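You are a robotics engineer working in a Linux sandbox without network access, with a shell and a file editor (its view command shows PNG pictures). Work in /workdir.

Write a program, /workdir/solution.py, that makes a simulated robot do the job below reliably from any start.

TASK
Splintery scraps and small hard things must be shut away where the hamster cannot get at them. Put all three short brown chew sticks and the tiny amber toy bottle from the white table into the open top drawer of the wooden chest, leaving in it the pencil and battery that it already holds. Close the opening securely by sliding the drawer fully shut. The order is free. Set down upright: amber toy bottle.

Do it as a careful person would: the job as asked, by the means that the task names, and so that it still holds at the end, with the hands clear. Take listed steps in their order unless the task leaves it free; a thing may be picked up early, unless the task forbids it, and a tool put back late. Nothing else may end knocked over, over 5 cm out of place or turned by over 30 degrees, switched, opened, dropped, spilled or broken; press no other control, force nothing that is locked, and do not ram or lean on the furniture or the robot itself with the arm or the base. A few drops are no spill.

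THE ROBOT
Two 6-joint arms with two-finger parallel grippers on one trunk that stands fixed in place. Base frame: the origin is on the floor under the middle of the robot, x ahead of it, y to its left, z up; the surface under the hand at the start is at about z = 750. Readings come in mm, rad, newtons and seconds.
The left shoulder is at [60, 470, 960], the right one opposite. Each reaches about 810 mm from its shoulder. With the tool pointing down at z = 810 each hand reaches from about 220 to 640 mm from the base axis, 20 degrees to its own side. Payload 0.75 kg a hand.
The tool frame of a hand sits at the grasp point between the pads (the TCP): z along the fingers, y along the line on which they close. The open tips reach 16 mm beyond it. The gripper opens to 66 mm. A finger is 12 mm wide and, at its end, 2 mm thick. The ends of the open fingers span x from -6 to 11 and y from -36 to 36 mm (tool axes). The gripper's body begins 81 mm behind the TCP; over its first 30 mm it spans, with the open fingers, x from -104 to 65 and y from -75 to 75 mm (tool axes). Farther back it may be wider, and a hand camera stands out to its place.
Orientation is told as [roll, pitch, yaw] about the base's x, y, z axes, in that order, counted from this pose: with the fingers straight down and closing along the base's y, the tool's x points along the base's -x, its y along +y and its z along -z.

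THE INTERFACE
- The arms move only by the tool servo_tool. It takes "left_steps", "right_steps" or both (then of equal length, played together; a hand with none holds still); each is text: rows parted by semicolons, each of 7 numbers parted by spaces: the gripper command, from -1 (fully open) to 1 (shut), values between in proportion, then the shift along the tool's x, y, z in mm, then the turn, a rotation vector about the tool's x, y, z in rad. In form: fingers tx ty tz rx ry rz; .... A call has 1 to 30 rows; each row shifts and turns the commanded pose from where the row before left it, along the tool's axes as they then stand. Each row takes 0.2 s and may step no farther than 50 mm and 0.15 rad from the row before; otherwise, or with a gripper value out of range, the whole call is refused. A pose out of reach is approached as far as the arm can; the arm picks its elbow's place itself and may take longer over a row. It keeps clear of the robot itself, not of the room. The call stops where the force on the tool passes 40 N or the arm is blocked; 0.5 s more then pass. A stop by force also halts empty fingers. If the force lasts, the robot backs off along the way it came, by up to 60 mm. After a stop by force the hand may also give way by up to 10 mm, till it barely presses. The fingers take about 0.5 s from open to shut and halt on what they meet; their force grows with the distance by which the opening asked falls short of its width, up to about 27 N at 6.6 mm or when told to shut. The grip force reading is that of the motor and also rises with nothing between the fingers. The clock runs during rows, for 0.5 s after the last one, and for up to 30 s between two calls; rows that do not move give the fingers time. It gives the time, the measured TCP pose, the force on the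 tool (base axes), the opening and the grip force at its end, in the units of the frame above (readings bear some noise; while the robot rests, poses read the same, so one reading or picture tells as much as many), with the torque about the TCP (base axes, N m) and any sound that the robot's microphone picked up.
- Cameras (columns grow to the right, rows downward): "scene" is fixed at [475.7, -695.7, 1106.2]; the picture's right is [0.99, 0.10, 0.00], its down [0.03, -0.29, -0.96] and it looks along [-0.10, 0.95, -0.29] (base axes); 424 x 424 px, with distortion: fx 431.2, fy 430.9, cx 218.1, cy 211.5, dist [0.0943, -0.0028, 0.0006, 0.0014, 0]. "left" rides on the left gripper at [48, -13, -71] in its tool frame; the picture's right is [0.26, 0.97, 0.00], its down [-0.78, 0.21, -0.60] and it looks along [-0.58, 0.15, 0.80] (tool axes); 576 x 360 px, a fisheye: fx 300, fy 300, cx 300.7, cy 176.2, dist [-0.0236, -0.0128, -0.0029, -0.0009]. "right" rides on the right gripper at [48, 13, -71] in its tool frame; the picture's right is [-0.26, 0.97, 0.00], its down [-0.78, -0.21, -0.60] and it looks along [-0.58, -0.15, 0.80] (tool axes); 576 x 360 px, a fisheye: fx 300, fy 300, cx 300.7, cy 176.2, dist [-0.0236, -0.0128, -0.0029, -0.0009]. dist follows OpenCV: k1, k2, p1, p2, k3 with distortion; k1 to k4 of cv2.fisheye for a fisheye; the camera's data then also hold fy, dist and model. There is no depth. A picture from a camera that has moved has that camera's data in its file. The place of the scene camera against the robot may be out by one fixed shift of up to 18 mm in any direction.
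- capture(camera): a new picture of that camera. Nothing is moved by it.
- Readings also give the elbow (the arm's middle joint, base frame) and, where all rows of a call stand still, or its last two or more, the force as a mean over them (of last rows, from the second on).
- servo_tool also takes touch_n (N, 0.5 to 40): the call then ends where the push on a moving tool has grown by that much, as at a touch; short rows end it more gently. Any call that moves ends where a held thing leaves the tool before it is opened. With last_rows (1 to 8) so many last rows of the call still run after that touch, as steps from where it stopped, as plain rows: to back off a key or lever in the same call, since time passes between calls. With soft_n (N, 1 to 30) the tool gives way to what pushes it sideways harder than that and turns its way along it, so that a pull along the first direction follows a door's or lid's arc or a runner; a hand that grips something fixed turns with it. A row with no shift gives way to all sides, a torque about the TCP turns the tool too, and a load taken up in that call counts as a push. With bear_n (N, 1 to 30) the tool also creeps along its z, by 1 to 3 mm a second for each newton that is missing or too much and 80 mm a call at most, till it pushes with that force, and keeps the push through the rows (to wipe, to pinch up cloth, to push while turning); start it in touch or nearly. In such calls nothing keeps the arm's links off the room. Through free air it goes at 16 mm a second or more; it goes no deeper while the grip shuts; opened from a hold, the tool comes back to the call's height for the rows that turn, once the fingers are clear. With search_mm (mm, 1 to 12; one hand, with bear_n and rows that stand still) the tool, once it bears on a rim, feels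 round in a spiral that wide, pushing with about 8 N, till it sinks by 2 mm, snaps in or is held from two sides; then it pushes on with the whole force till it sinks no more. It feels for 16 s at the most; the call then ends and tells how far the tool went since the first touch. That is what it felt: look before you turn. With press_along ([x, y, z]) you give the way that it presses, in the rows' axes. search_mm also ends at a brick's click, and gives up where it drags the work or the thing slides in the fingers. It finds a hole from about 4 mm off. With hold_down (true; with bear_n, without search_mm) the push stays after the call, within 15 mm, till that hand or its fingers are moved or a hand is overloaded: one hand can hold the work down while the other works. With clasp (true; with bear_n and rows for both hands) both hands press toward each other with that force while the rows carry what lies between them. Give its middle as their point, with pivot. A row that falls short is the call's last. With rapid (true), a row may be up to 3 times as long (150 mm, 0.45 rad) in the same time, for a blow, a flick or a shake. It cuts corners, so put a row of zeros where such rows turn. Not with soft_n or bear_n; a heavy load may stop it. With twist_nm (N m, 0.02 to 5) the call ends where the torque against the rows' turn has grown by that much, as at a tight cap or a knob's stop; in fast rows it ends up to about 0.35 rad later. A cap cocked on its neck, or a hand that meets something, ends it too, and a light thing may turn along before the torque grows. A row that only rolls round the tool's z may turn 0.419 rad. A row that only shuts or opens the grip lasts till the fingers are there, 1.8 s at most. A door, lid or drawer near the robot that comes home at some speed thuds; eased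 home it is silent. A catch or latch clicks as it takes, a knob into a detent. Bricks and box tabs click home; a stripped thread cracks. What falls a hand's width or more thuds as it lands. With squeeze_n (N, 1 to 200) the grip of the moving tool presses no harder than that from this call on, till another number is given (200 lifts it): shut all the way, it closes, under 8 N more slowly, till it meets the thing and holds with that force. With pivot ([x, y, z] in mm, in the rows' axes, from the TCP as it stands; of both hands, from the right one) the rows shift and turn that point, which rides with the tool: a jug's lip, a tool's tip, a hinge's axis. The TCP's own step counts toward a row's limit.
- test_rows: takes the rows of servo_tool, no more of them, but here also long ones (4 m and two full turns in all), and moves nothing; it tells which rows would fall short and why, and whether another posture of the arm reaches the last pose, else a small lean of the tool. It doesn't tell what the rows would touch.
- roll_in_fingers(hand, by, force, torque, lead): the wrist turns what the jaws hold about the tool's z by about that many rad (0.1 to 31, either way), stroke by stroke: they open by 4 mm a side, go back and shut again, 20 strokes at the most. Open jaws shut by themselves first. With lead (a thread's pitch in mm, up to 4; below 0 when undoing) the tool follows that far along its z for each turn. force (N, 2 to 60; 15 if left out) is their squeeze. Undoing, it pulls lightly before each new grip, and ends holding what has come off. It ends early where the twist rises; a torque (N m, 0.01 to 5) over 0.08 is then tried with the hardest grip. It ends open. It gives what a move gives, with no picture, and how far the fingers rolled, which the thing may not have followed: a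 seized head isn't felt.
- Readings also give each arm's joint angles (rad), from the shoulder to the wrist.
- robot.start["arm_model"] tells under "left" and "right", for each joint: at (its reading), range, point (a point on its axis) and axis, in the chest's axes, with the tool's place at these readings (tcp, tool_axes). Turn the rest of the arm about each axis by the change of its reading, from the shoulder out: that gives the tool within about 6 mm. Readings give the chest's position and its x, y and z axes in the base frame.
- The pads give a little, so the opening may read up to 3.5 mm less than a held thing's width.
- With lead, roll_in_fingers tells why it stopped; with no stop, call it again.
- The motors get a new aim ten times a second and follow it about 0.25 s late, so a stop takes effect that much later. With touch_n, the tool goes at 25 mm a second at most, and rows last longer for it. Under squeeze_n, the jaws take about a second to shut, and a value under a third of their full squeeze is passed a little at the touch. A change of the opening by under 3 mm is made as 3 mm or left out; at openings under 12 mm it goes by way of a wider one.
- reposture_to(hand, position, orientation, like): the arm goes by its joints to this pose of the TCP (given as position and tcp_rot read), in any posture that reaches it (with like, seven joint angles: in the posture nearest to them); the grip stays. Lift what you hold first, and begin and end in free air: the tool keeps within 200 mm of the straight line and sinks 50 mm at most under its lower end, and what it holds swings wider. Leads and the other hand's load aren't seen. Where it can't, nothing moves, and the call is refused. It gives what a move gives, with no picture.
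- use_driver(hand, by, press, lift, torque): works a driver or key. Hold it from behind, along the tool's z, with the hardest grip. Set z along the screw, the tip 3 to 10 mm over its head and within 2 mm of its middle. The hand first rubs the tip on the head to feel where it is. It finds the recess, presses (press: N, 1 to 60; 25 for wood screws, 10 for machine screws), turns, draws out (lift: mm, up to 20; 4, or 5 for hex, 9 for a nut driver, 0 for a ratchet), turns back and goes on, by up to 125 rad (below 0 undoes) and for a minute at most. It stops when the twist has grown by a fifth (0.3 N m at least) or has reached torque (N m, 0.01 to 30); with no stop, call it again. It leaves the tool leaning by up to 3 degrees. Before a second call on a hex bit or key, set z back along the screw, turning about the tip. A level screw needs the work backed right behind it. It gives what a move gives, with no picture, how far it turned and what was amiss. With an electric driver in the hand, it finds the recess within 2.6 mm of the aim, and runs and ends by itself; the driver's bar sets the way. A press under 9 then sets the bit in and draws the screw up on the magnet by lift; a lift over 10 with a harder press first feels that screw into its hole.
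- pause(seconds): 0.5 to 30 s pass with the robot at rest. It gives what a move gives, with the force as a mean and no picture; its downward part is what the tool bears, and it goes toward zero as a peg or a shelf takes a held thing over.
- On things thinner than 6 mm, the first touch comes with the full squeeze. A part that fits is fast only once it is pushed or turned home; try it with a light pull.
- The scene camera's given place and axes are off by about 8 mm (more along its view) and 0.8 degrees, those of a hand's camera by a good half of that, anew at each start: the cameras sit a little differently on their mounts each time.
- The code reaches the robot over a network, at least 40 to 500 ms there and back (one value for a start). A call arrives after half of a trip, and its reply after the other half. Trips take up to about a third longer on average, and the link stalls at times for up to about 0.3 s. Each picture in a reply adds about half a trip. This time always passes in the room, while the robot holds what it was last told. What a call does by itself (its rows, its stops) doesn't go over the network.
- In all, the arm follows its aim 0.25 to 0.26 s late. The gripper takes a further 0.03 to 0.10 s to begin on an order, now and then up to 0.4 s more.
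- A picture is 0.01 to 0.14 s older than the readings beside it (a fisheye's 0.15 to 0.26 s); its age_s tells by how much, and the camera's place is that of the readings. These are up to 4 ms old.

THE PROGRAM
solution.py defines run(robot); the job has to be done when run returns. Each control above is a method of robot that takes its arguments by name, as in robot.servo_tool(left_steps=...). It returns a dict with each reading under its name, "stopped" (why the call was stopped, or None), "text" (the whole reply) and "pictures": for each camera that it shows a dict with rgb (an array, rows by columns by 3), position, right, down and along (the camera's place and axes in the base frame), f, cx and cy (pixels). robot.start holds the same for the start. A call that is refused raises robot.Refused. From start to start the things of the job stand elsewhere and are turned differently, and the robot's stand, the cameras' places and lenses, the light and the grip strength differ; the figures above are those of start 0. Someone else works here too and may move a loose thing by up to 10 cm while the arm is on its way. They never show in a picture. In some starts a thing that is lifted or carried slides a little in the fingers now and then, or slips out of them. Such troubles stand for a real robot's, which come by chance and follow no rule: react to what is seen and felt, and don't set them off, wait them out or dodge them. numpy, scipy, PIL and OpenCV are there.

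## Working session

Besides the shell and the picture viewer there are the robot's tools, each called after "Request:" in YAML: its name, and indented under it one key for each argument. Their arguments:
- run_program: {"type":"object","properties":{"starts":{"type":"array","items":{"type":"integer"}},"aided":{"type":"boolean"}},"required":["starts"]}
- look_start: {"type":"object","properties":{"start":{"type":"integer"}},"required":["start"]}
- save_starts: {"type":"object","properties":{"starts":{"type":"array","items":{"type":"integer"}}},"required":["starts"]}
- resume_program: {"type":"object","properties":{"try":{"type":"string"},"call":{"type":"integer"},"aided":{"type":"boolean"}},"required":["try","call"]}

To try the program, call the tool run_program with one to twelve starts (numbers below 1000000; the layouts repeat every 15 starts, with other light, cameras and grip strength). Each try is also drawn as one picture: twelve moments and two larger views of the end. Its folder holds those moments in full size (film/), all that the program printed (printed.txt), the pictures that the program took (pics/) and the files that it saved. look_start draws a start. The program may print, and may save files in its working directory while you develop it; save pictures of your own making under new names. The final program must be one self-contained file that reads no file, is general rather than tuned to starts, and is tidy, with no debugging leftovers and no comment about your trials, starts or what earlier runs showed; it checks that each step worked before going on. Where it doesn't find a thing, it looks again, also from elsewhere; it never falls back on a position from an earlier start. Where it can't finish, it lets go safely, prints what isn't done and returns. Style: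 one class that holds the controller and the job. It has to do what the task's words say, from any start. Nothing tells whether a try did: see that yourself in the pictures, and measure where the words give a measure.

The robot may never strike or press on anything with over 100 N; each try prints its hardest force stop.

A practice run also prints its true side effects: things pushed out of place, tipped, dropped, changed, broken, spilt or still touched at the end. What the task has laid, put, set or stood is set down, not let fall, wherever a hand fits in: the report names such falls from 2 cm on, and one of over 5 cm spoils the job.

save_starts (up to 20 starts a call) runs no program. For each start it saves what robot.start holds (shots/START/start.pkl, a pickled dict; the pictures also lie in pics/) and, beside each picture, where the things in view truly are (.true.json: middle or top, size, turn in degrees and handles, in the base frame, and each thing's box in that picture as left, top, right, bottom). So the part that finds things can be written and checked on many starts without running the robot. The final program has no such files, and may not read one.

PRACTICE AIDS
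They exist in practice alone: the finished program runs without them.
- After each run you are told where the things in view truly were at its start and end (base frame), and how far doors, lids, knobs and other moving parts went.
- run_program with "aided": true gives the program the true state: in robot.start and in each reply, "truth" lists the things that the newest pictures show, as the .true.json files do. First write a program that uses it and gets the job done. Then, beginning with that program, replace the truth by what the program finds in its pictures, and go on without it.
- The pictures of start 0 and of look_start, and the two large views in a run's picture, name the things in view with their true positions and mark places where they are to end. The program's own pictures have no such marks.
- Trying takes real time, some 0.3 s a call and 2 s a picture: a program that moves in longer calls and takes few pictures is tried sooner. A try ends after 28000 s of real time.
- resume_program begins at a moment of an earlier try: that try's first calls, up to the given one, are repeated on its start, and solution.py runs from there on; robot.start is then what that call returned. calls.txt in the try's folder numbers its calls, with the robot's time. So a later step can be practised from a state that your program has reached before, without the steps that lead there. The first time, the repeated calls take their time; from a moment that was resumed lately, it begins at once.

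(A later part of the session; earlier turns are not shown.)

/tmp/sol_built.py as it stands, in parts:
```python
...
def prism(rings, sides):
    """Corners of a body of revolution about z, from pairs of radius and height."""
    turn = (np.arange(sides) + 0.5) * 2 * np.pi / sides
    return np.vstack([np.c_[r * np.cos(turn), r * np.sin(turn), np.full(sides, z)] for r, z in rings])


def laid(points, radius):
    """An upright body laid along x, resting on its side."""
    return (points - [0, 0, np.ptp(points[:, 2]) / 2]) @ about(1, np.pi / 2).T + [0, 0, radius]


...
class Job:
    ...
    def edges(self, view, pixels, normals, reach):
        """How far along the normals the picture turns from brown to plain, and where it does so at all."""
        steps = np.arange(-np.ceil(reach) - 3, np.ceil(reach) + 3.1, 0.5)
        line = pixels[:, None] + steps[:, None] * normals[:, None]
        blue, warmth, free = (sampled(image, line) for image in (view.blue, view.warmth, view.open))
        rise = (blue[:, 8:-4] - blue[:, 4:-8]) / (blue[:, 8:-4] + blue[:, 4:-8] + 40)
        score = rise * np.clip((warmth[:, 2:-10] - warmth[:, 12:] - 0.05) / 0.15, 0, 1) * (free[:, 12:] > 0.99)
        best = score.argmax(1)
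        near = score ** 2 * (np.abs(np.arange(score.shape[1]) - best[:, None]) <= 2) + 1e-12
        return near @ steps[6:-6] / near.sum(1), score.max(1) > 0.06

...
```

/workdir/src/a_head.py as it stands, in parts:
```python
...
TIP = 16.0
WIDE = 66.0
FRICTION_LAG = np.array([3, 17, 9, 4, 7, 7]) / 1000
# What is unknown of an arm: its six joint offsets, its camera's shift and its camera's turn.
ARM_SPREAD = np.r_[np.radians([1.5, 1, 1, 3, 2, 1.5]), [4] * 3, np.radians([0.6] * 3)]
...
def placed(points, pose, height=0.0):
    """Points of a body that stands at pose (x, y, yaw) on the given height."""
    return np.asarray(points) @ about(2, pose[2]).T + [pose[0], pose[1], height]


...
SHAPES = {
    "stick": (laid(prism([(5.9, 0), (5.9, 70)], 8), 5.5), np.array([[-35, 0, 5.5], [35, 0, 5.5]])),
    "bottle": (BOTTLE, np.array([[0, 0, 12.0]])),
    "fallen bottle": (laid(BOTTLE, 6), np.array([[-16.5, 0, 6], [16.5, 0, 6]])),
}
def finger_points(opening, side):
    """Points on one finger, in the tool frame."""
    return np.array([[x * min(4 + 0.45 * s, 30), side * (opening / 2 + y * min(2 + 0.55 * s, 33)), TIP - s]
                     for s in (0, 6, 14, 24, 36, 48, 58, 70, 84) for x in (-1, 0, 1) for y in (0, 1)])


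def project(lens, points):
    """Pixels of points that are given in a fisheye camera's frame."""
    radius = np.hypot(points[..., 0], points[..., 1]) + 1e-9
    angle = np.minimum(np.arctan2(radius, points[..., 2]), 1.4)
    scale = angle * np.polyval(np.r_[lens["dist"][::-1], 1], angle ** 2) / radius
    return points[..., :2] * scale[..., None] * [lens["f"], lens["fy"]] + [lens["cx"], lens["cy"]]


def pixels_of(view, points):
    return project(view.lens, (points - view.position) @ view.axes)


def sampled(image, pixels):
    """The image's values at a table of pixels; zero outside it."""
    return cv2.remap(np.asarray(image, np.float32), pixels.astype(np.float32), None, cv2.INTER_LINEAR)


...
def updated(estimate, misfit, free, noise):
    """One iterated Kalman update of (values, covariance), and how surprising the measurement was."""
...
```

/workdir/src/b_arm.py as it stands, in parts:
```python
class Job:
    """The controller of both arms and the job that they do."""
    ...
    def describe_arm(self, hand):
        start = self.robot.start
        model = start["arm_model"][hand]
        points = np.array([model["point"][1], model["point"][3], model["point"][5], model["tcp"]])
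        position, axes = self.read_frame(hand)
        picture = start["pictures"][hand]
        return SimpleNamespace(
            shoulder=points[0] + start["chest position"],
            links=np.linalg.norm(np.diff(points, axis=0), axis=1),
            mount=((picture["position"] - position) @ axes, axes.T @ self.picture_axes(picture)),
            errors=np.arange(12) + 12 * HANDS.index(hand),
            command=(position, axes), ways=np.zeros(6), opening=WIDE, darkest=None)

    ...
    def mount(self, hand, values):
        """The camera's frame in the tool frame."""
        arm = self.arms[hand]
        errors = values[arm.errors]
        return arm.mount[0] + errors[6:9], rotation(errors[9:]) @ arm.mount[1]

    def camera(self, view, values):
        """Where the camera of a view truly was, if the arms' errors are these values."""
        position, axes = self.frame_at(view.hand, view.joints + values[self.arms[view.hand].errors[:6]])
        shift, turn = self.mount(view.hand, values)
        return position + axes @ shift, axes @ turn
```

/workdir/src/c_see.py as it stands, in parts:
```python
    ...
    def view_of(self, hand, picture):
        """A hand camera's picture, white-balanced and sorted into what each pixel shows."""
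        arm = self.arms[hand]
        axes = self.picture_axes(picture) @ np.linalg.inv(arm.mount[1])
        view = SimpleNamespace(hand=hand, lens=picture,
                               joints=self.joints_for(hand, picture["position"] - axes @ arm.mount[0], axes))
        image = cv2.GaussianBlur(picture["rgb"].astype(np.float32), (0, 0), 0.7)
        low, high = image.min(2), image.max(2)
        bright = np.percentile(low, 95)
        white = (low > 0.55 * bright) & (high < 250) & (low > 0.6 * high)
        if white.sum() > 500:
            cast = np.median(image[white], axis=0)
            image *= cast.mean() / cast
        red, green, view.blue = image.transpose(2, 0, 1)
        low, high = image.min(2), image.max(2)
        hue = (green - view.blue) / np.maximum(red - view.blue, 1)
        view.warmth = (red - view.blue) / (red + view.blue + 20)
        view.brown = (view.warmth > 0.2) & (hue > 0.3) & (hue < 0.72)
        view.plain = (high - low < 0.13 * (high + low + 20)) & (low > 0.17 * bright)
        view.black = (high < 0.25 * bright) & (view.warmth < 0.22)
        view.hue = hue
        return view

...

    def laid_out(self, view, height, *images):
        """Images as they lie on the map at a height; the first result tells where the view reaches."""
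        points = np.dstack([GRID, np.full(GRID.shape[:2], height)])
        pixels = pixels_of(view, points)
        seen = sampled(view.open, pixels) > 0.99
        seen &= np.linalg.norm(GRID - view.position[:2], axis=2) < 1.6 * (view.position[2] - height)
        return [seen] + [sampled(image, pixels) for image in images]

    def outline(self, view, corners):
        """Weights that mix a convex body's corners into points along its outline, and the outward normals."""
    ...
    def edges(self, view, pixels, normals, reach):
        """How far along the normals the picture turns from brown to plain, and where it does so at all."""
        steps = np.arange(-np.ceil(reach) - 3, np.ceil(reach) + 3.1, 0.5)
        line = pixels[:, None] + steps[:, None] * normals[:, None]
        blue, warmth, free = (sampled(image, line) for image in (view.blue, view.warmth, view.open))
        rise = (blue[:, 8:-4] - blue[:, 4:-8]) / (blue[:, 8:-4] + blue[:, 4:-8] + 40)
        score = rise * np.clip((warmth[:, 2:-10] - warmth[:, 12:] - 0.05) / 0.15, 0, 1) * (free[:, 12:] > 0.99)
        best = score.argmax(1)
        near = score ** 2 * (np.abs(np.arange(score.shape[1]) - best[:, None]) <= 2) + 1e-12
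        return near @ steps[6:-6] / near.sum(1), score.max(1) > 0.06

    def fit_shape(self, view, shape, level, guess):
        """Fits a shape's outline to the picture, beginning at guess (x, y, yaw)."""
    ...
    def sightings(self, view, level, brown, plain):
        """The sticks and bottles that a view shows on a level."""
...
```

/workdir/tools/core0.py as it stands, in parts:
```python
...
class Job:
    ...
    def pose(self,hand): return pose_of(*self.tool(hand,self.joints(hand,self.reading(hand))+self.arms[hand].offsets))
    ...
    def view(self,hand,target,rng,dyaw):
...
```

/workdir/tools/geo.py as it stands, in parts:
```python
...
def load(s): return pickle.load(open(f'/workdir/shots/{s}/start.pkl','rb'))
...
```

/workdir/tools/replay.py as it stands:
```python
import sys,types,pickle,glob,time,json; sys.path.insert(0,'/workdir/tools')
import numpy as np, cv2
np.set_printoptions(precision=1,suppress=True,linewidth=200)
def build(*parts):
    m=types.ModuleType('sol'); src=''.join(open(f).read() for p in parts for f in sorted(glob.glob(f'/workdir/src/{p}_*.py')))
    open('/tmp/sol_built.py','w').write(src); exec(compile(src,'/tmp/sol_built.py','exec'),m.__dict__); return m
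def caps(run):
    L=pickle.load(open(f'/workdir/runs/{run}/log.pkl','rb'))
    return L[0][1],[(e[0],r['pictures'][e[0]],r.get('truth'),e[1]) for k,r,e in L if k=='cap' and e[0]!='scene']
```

```bash
cd /workdir && python3 - <<'E'
import re
a=open('src/a_head.py').read()
a=a.replace('''    return np.array([[x * min(4 + 0.45 * s, 30), side * (opening / 2 + y * min(2 + 0.55 * s, 33)), TIP - s]
                     for s in (0, 6, 14, 24, 36, 48, 58, 70, 84) for x in (-1, 0, 1) for y in (0, 1)])''',
'''    return np.array([[x, side * (opening / 2 + y), TIP - s] for s in (0, 6, 14, 24, 36, 48, 58, 70, 84)
                     for x in np.linspace(max(1 - 0.45 * s, -30), 9 + 0.25 * s, 3)
                     for y in (0, min(2 + 0.55 * s, 33))])''')
a=a.replace("WIDE = 66.0\n","WIDE = 66.0\nTIP_CORNERS = np.array([[8.7, -33.2, TIP], [8.7, 33.2, TIP]])\n")
open('src/a_head.py','w').write(a)
b=open('src/b_arm.py').read()
b=b.replace("darkest=None)","blacks=[], tips_seen=False)")
open('src/b_arm.py','w').write(b)
c=open('src/c_see.py').read()
i=c.index("        view.black = "); k=c.index("    def laid_out")
c=c[:i]+'''        view.hue, view.light = hue, high / bright
        # The fingers are what is black in picture after picture.
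        arm.blacks = arm.blacks[-7:] + [(view.light < 0.4) & (view.warmth < 0.24)]
        view.fingers = cv2.morphologyEx((np.mean(arm.blacks, 0) > 0.7).astype(np.uint8), cv2.MORPH_OPEN, np.ones((3, 3)))
        view.open = cv2.dilate(view.fingers, np.ones((5, 5))) == 0
        return view

    def see_fingertips(self, view):
        """Finds how the camera sits on the hand from the corners of the open fingertips, once."""
        arm = self.arms[view.hand]

        def expected(values):
            shift, turn = self.mount(view.hand, values)
            return project(view.lens, (TIP_CORNERS - shift) @ turn)

        count, parts, stats, _ = cv2.connectedComponentsWithStats(view.fingers)
        pixels = np.argwhere((parts > 0) & (stats[:, cv2.CC_STAT_AREA] > 5000)[parts])[:, ::-1]
        corners = []
        for inward, guess in zip((0.6, -0.6), expected(self.estimate[0])):
            near = pixels[np.linalg.norm(pixels - guess, axis=1) < 70]
            if not len(near):
                return
            u, v = near[np.argmax(near @ [inward, -1])]
            if np.linalg.norm([u, v] - guess) > 60 or (view.light[v - 10:v + 11, u - 10:u + 11] > 0.45).mean() < 0.6:
                return
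            corners.append([u, v])
        estimate, surprise = updated(self.estimate, lambda values: (expected(values) - corners).ravel(), arm.errors, 1.5)
        if surprise < 30:
            self.estimate, arm.tips_seen = estimate, True

'''+c[k:]
c=c.replace('''        blue, warmth, free = (sampled(image, line) for image in (view.blue, view.warmth, view.open))''','''        blue, warmth, light, free = (sampled(image, line) for image in (view.blue, view.warmth, view.light, view.open))''')
c=c.replace('''        score = rise * np.clip((warmth[:, 2:-10] - warmth[:, 12:] - 0.05) / 0.15, 0, 1) * (free[:, 12:] > 0.99)''','''        inside = np.maximum(warmth, 0.5 - 1.5 * light)
        score = rise * np.clip((inside[:, 2:-10] - warmth[:, 12:] - 0.05) / 0.15, 0, 1) * (free[:, 12:] > 0.99)''')
open('src/c_see.py','w').write(c)
E
cd tools; cat > t1.py <<'E'
from replay import *
S=build('a','b','c'); rec=[]
for run in sys.argv[1:]:
    st,C=caps(run); j=S.Job(types.SimpleNamespace(start=st)); T0={tuple(t['centre']):t for T in [st['truth']]+[c[2] for c in C] for t in T if t['name'] in('chew stick','amber toy bottle')}
    for h in S.HANDS: j.view_of(h,st['pictures'][h])
    for n,(h,p,T,last) in enumerate(C):
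        if last[h+'_opening']<60: continue
        v=j.view_of(h,p)
        if not j.arms[h].tips_seen: j.see_fingertips(v); print(run,n,h,j.arms[h].tips_seen,j.estimate[0][j.arms[h].errors[6:9]],end='; ')
        v.position,v.axes=j.camera(v,j.estimate[0])
        seen,br,pl=j.laid_out(v,756,v.brown,v.plain); F=j.sightings(v,'table',br*seen,pl*seen)
        for f in F: f.true=False
        for c,t in T0.items():
            k=[f for f in F if f.shape in t['name'] and np.linalg.norm(f.pose[:2]-c[:2])<50]
            if k: max(k,key=lambda f:f.quality).true=True
        rec+=[(run,n,f) for f in F]
    print()
pickle.dump(rec,open('/tmp/rec.pkl','wb'))
E
cat > t1b.py <<'E'
from replay import *
np.set_printoptions(precision=2)
rec=pickle.load(open('/tmp/rec.pkl','rb'))
for sh in('stick','bottle'):
    R=[r for r in rec if r[2].shape==sh and r[2].true]; print(sh,len(R))
    for k in('score','quality','ends','size','grown','hue','warmth'): print('  ',k,np.percentile([getattr(r[2],k) for r in R],[0,3,10,25,50,90,97,100]))
    R=sorted([r for r in rec if r[2].shape==sh and not r[2].true and r[2].quality>.6 and r[2].ends>.3],key=lambda r:-r[2].quality)
    print(len(R))
    for run,n,f in R[:14]: print('   F',run,n,f.pose[:2].round(),'s%.2f q%.2f e%.1f z%.2f g%.1f h%.2f w%.2f'%(f.score,f.quality,f.ends,f.size,f.grown,f.hue,f.warmth))
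E
python3 t1.py 008_start{0,5,8,9,12} 003_start{0,6,7}; python3 t1b.py
```

```text
008_start0 0 left True [ 5.8 -6.7 -6.7]; 008_start0 4 right False [0. 0. 0.]; 008_start0 5 right False [0. 0. 0.]; 008_start0 6 right True [0.6 1.2 1.6]; 
008_start5 0 left True [4.1 0.5 0.7]; 008_start5 4 right False [0. 0. 0.]; 008_start5 5 right True [-4.6  0.1  2.3]; 
008_start8 0 left True [-0.8 -1.2  5.9]; 008_start8 4 right False [0. 0. 0.]; 008_start8 5 right True [-0.7 -1.3  8.7]; 
008_start9 0 left True [-2.1  6.3 -0.4]; 008_start9 4 right True [-4.  -2.5 -0.4]; 
008_start12 0 left True [  4.3   1.5 -14. ]; 008_start12 4 right True [-3.9  3.3  5.3]; 
003_start0 0 right False [0. 0. 0.]; 003_start0 1 right False [0. 0. 0.]; 003_start0 2 right False [0. 0. 0.]; 003_start0 3 right False [0. 0. 0.]; 003_start0 4 right False [0. 0. 0.]; 003_start0 5 right False [0. 0. 0.]; 003_start0 6 right False [0. 0. 0.]; 003_start0 7 right True [0.3 1.3 2. ]; 
003_start6 0 right True [-6.5  0.4  4.7]; 
003_start7 0 right True [ 2.7  0.2 -4.4]; 
stick 182
   score [0.56 0.58 0.68 0.82 0.89 0.98 0.99 0.99]
   quality [0.34 0.64 0.77 0.96 1.   1.   1.   1.  ]
   ends [0.   0.   0.01 1.   1.   1.   1.   1.  ]
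   size [-0.13 -0.04  0.01  0.04  0.06  0.19  0.24  0.29]
   grown [-1.25 -0.45 -0.39 -0.25 -0.    0.52  1.01  1.51]
   hue [0.23 0.44 0.45 0.46 0.47 0.49 0.49 0.51]
   warmth [0.2  0.29 0.34 0.37 0.39 0.43 0.44 0.47]
47
   F 008_start0 7 [ 602. -363.] s0.59 q0.95 e0.7 z0.16 g-1.7 h0.58 w0.43
   F 008_start9 3 [ 632. -121.] s0.58 q0.95 e0.7 z0.10 g-0.9 h0.60 w0.36
   F 008_start0 0 [ 466. -209.] s0.64 q0.93 e0.8 z0.40 g-0.1 h0.52 w0.38
   F 008_start8 6 [ 558. -520.] s0.55 q0.93 e0.7 z0.09 g-1.4 h0.58 w0.45
   F 008_start9 3 [ 569. -120.] s0.59 q0.91 e0.7 z0.08 g-1.0 h0.60 w0.33
   F 008_start5 6 [ 492. -566.] s0.58 q0.89 e0.7 z0.14 g-1.3 h0.57 w0.41
   F 008_start8 6 [ 493. -522.] s0.60 q0.89 e0.6 z0.02 g-1.6 h0.57 w0.44
   F 008_start8 7 [ 490. -524.] s0.60 q0.89 e0.6 z0.07 g-1.6 h0.57 w0.46
   F 008_start12 1 [536. -68.] s0.67 q0.89 e0.7 z-0.16 g-2.4 h0.48 w0.21
   F 008_start0 6 [ 603. -359.] s0.59 q0.88 e0.7 z0.18 g-1.2 h0.58 w0.42
   F 008_start0 7 [ 552. -364.] s0.59 q0.88 e0.5 z0.04 g-2.1 h0.57 w0.42
   F 008_start5 6 [ 430. -572.] s0.59 q0.88 e0.6 z0.13 g-1.3 h0.58 w0.41
   F 008_start8 2 [282.  82.] s0.79 q0.88 e0.4 z-0.23 g2.0 h0.52 w0.21
   F 008_start9 0 [550. 286.] s0.85 q0.88 e0.5 z-0.20 g-0.6 h0.57 w0.28
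bottle 57
   score [0.56 0.56 0.63 0.86 0.93 0.96 0.97 0.98]
   quality [0.21 0.41 0.63 0.7  0.86 0.98 1.   1.  ]
   ends [0.54 0.71 0.98 1.   1.   1.   1.   1.  ]
   size [-0.12 -0.07 -0.05 -0.01  0.04  0.16  0.27  0.3 ]
   grown [-1.75 -1.63 -1.38 -1.   -0.67  0.17  0.39  0.47]
   hue [0.51 0.51 0.52 0.53 0.55 0.56 0.57 0.61]
   warmth [0.34 0.45 0.52 0.57 0.64 0.67 0.69 0.7 ]
2
   F 008_start5 4 [ 718. -667.] s0.85 q0.64 e0.8 z-0.00 g1.8 h0.48 w0.41
   F 008_start12 13 [ 457. -202.] s0.89 q0.62 e0.9 z0.15 g1.1 h0.42 w0.45
```

```bash
cd /workdir/tools
cat > t4.py <<'E'
# batch-calibrates with true centres, stores views with true cameras
from replay import *
from scipy.optimize import least_squares
S=build('a','b','c'); out=[]
for run in sys.argv[1:]:
    st,C=caps(run); j=S.Job(types.SimpleNamespace(start=st)); T0={tuple(t['centre']):t for T in [st['truth']]+[c[2] for c in C] for t in T if t['name'] in('chew stick','amber toy bottle')}
    for h in S.HANDS: j.view_of(h,st['pictures'][h])
    V=[]
    for n,(h,p,T,last) in enumerate(C):
        if last[h+'_opening']<60: continue
        v=j.view_of(h,p)
        if not j.arms[h].tips_seen: j.see_fingertips(v)
        v.position,v.axes=j.camera(v,j.estimate[0])
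        seen,br,pl=j.laid_out(v,756,v.brown,v.plain); F=j.sightings(v,'table',br*seen,pl*seen); v.obs=[]
        for c,t in T0.items():
            k=[f for f in F if f.shape in t['name'] and np.linalg.norm(f.pose[:2]-c[:2])<50 and f.quality>.65 and f.ends>.7]
            if k:
                f=max(k,key=lambda f:f.quality); pose=np.r_[c[:2],np.radians(t['yaw'])]
                v.obs.append((f,pose))
        V.append(v)
    x0,P=j.estimate; Li=np.linalg.cholesky(np.linalg.inv(P)).T
    def res(x):
        r=[]
        for v in V:
            v.position,v.axes=j.camera(v,x)
            for f,pose in v.obs:
                e=S.pixels_of(v,S.placed(S.SHAPES[f.shape][1],pose,750)); r+=list(e.mean(0)-f.pixels.mean(0))
        return np.r_[r,Li@(x-x0)]
    o=least_squares(res,x0,loss='soft_l1',x_scale=np.tile(S.ARM_SPREAD,2)); r=res(o.x)[:-24]
    print(run,'med %.2f p90 %.2f'%(np.median(abs(r)),np.percentile(abs(r),90)),'L',np.degrees(o.x[:6]),o.x[6:9],'R',np.degrees(o.x[12:18]),o.x[18:21])
    for v in V:
        if sum(len(w.obs) for w in V if w.hand==v.hand)>12: out.append((run,v.hand,v.lens,v.position,v.axes,v.open,[(f.shape,pose) for f,pose in v.obs]))
pickle.dump(out,open('/tmp/truecam.pkl','wb'))
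E
python3 t4.py 008_start{0,5,8,9,12} 003_start{0,6,7}
cat > t5.py <<'E'
from replay import *
S=build('a','b','c'); D=pickle.load(open('/tmp/truecam.pkl','rb')); st,_=caps('008_start0'); j=S.Job(types.SimpleNamespace(start=st)); tiles={'stick':[],'bottle':[]}; R={'stick':[],'bottle':[]}
for run,h,p,pos,ax,op,obs in D:
    v=j.view_of(h,p); v.position,v.axes,v.open=pos,ax,op
    for sh,pose in obs:
        f=j.fit_shape(v,sh,'table',pose); rng=np.linalg.norm(np.r_[pose[:2],755]-pos); R[sh].append([rng,f.size,f.grown,f.quality,f.ends])
        if rng<150:
            C=S.placed(S.SHAPES[sh][0],np.r_[f.pose],750); mix,_=j.outline(v,C); uv=S.pixels_of(v,mix@C); c=uv.mean(0); k=2.2 if sh=='stick' else 4.4
            M=np.array([[k,0,110-k*c[0]],[0,k,220-k*c[1]]]) if sh=='stick' else np.array([[k,0,110-k*c[0]],[0,k,170-k*c[1]]]); im=cv2.warpAffine(p['rgb'],M,(220,440 if sh=='stick' else 340),flags=cv2.INTER_CUBIC)
            for u in uv@M[:,:2].T+M[:,2]: cv2.circle(im,tuple(u.round().astype(int).tolist()),1,(0,255,0),-1)
            tiles[sh].append(im)
np.set_printoptions(precision=3)
for sh,r in R.items():
    r=np.array(r)
    for a,b in((0,150),(150,230),(230,330),(330,600)):
        k=r[(r[:,0]>a)&(r[:,0]<=b)]; print(sh,a,b,len(k),np.median(k,0)[1:],k.std(0)[1:3],k.min(0)[3:])
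rows=[np.hstack((t[::max(1,len(t)//6)]+[0*t[0]]*6)[:6]) for t in tiles.values()]
cv2.imwrite('../view/m.png',np.vstack(rows)[...,::-1])
E
python3 t5.py
```

```text
008_start0 med 0.30 p90 0.71 L [-0.3 -0.1 -0.   1.4 -0.5 -1.6] [ 5.7 -7.  -6.6] R [ 1.6 -0.3 -0.2 -3.7 -1.1 -0.6] [1.7 1.1 0.5]
008_start5 med 0.44 p90 1.62 L [-0.7 -0.1 -0.   1.7 -0.2  0.3] [4.5 0.7 0.9] R [ 1.2  1.2  1.7 -0.9 -3.   3.3] [-5.2 -0.2  2.2]
008_start8 med 0.33 p90 0.94 L [-0.   0.6  0.1 -0.8  0.  -0.4] [-0.9 -1.8  6.3] R [-0.6 -0.3 -0.9  1.   2.   0.8] [-1.3 -1.2  9.3]
008_start9 med 0.20 p90 0.56 L [ 0.2 -0.4 -0.9 -0.9  0.4 -1.6] [-2.4  6.4 -1.1] R [ 0.6 -0.4 -0.6 -2.   0.9  0.4] [-4.  -3.2  0.3]
008_start12 med 0.22 p90 1.07 L [ 0.9  0.3 -0.1 -2.   1.4  0.5] [  4.3   1.7 -14.1] R [ 2.  -0.4 -0.1 -4.7 -1.2 -2.2] [-3.4  5.2  5.3]
003_start0 med 0.27 p90 0.55 L [0. 0. 0. 0. 0. 0.] [0. 0. 0.] R [ 1.5 -0.1 -0.  -3.5 -1.3 -0.9] [1.8 1.2 0.7]
003_start6 med 0.26 p90 0.48 L [0. 0. 0. 0. 0. 0.] [0. 0. 0.] R [ 1.8 -0.   0.1 -4.3 -1.5 -0. ] [-5.5  0.3  5.1]
003_start7 med 0.32 p90 0.83 L [0. 0. 0. 0. 0. 0.] [0. 0. 0.] R [-0.8  0.6  0.8  3.6 -1.8  2. ] [ 4.5  1.1 -5.5]
stick 0 150 10 [ 0.032 -0.249  0.955  1.   ] [0.012 0.47 ] [0.929 1.   ]
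stick 150 230 18 [ 0.042 -0.066  1.     1.   ] [0.022 0.432] [0.786 0.857]
stick 230 330 57 [ 0.062 -0.07   1.     1.   ] [0.025 0.42 ] [0.929 0.667]
stick 330 600 36 [ 0.081 -0.033  1.     1.   ] [0.027 0.287] [0.946 0.714]
bottle 0 150 4 [ 0.046 -0.502  0.848  1.   ] [0.068 0.864] [0.786 0.762]
bottle 150 230 14 [ 0.141 -0.116  0.946  1.   ] [0.091 0.504] [0.536 1.   ]
bottle 230 330 15 [ 0.031 -0.837  0.875  1.   ] [0.067 0.436] [0.643 0.87 ]
bottle 330 600 2 [ 0.004 -0.637  0.884  1.   ] [0.018 0.178] [0.875 1.   ]
```

View /workdir/view/m.png

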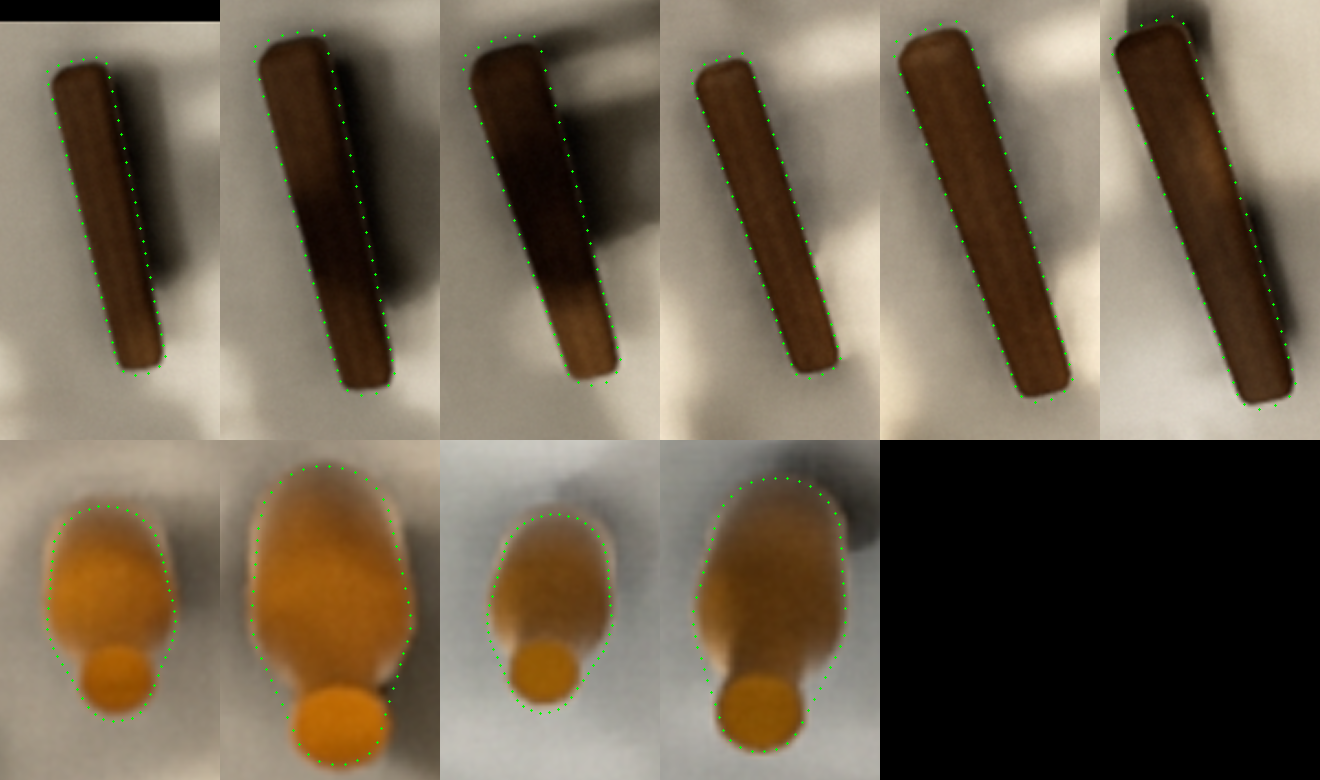

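```bash
cd /workdir/tools && cat > t6.py <<'E'
from replay import *
np.set_printoptions(precision=3)
D=pickle.load(open('/tmp/truecam.pkl','rb')); st,_=caps('008_start0')
src=''.join(open(f).read() for f in sorted(glob.glob('../src/[abc]_*.py')))
for norm in(40,300):
    S=types.ModuleType('s'); exec(src.replace('blue[:, 4:-8] + 40)','blue[:, 4:-8] + %d)*%f'%(norm,(norm+160)/200)),S.__dict__)
    j=S.Job(types.SimpleNamespace(start=st)); V=[]
    for run,h,p,pos,ax,op,obs in D:
        v=j.view_of(h,p); v.position,v.axes,v.open=pos,ax,op; V.append((v,obs))
    def rb(r,w=5.5):
        import itertools
        u=np.array([p for p in itertools.product((0,.707,1,.577),repeat=3) if abs(np.linalg.norm(p)-1)<.01])
        q=np.array([35,w,w])-r+r*u
        return np.vstack([q*s for s in itertools.product((-1,1),repeat=3)])+[0,0,5.5]
    for sh,name,M in [('stick','oct',S.SHAPES['stick'][0]),('stick','rb2',rb(2)),('stick','rb3',rb(3)),('stick','cyl',S.laid(S.prism([(4,0),(5.5,1.5),(5.5,68.5),(4,70)],12),5.5)),('bottle','a',S.BOTTLE),('bottle','b',S.prism([(5,0),(5.7,2),(5.7,17),(2.7,33)],16))]:
        S.SHAPES[sh]=(M,S.SHAPES[sh][1]); r=[]
        for v,obs in V:
            for s,pose in obs:
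                if s==sh: f=j.fit_shape(v,sh,'table',pose); r.append([np.linalg.norm(np.r_[pose[:2],755]-v.position),f.size,f.grown,f.quality,np.linalg.norm(f.pose[:2]-pose[:2])])
        r=np.array(r); print(norm,name,*['|%.3f±%.3f g%.1f q%.2f e%.1f'%(np.median(k[:,1]),k[:,1].std(),np.median(k[:,2]),k[:,3].mean(),k[:,4].mean()) for k in(r[(r[:,0]>a)&(r[:,0]<=b)] for a,b in((0,170),(170,300),(300,600)))])
E
python3 t6.py
```

```text
40 oct |0.032±0.013 g-0.2 q0.97 e0.6 |0.060±0.023 g-0.0 q0.99 e0.6 |0.067±0.030 g-0.1 q1.00 e0.8
40 rb2 |0.013±0.008 g-0.9 q0.97 e0.5 |0.020±0.017 g-0.8 q0.99 e0.5 |0.028±0.021 g-0.7 q1.00 e0.8
40 rb3 |0.003±0.009 g-0.8 q0.97 e0.5 |0.011±0.012 g-0.5 q0.99 e0.5 |0.015±0.017 g-0.6 q1.00 e0.7
40 cyl |0.015±0.012 g0.1 q0.98 e0.5 |0.039±0.016 g0.1 q0.99 e0.5 |0.044±0.021 g0.1 q1.00 e0.8
40 a |0.103±0.077 g0.2 q0.86 e0.5 |0.090±0.086 g-0.3 q0.86 e0.7 |-0.000±0.037 g-0.9 q0.89 e0.5
40 b |0.075±0.075 g0.1 q0.86 e0.5 |0.070±0.089 g-0.3 q0.91 e0.7 |-0.022±0.040 g-1.0 q0.91 e0.7
300 oct |0.039±0.011 g0.2 q0.89 e0.6 |0.057±0.021 g0.2 q0.98 e0.6 |0.061±0.026 g0.1 q1.00 e0.8
300 rb2 |0.018±0.006 g-0.5 q0.91 e0.5 |0.019±0.015 g-0.5 q0.99 e0.5 |0.023±0.019 g-0.5 q1.00 e0.8
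300 rb3 |0.002±0.007 g-0.3 q0.91 e0.5 |0.010±0.012 g-0.2 q0.99 e0.5 |0.012±0.014 g-0.3 q1.00 e0.8
300 cyl |0.014±0.011 g0.4 q0.90 e0.5 |0.034±0.016 g0.4 q0.99 e0.5 |0.042±0.020 g0.3 q1.00 e0.8
300 a |0.054±0.056 g-0.1 q0.91 e0.4 |0.069±0.067 g-0.2 q0.92 e0.7 |-0.011±0.028 g-0.7 q0.91 e0.4
300 b |0.030±0.054 g-0.2 q0.89 e0.4 |0.032±0.067 g-0.2 q0.93 e0.7 |-0.029±0.029 g-0.6 q0.95 e0.7
```

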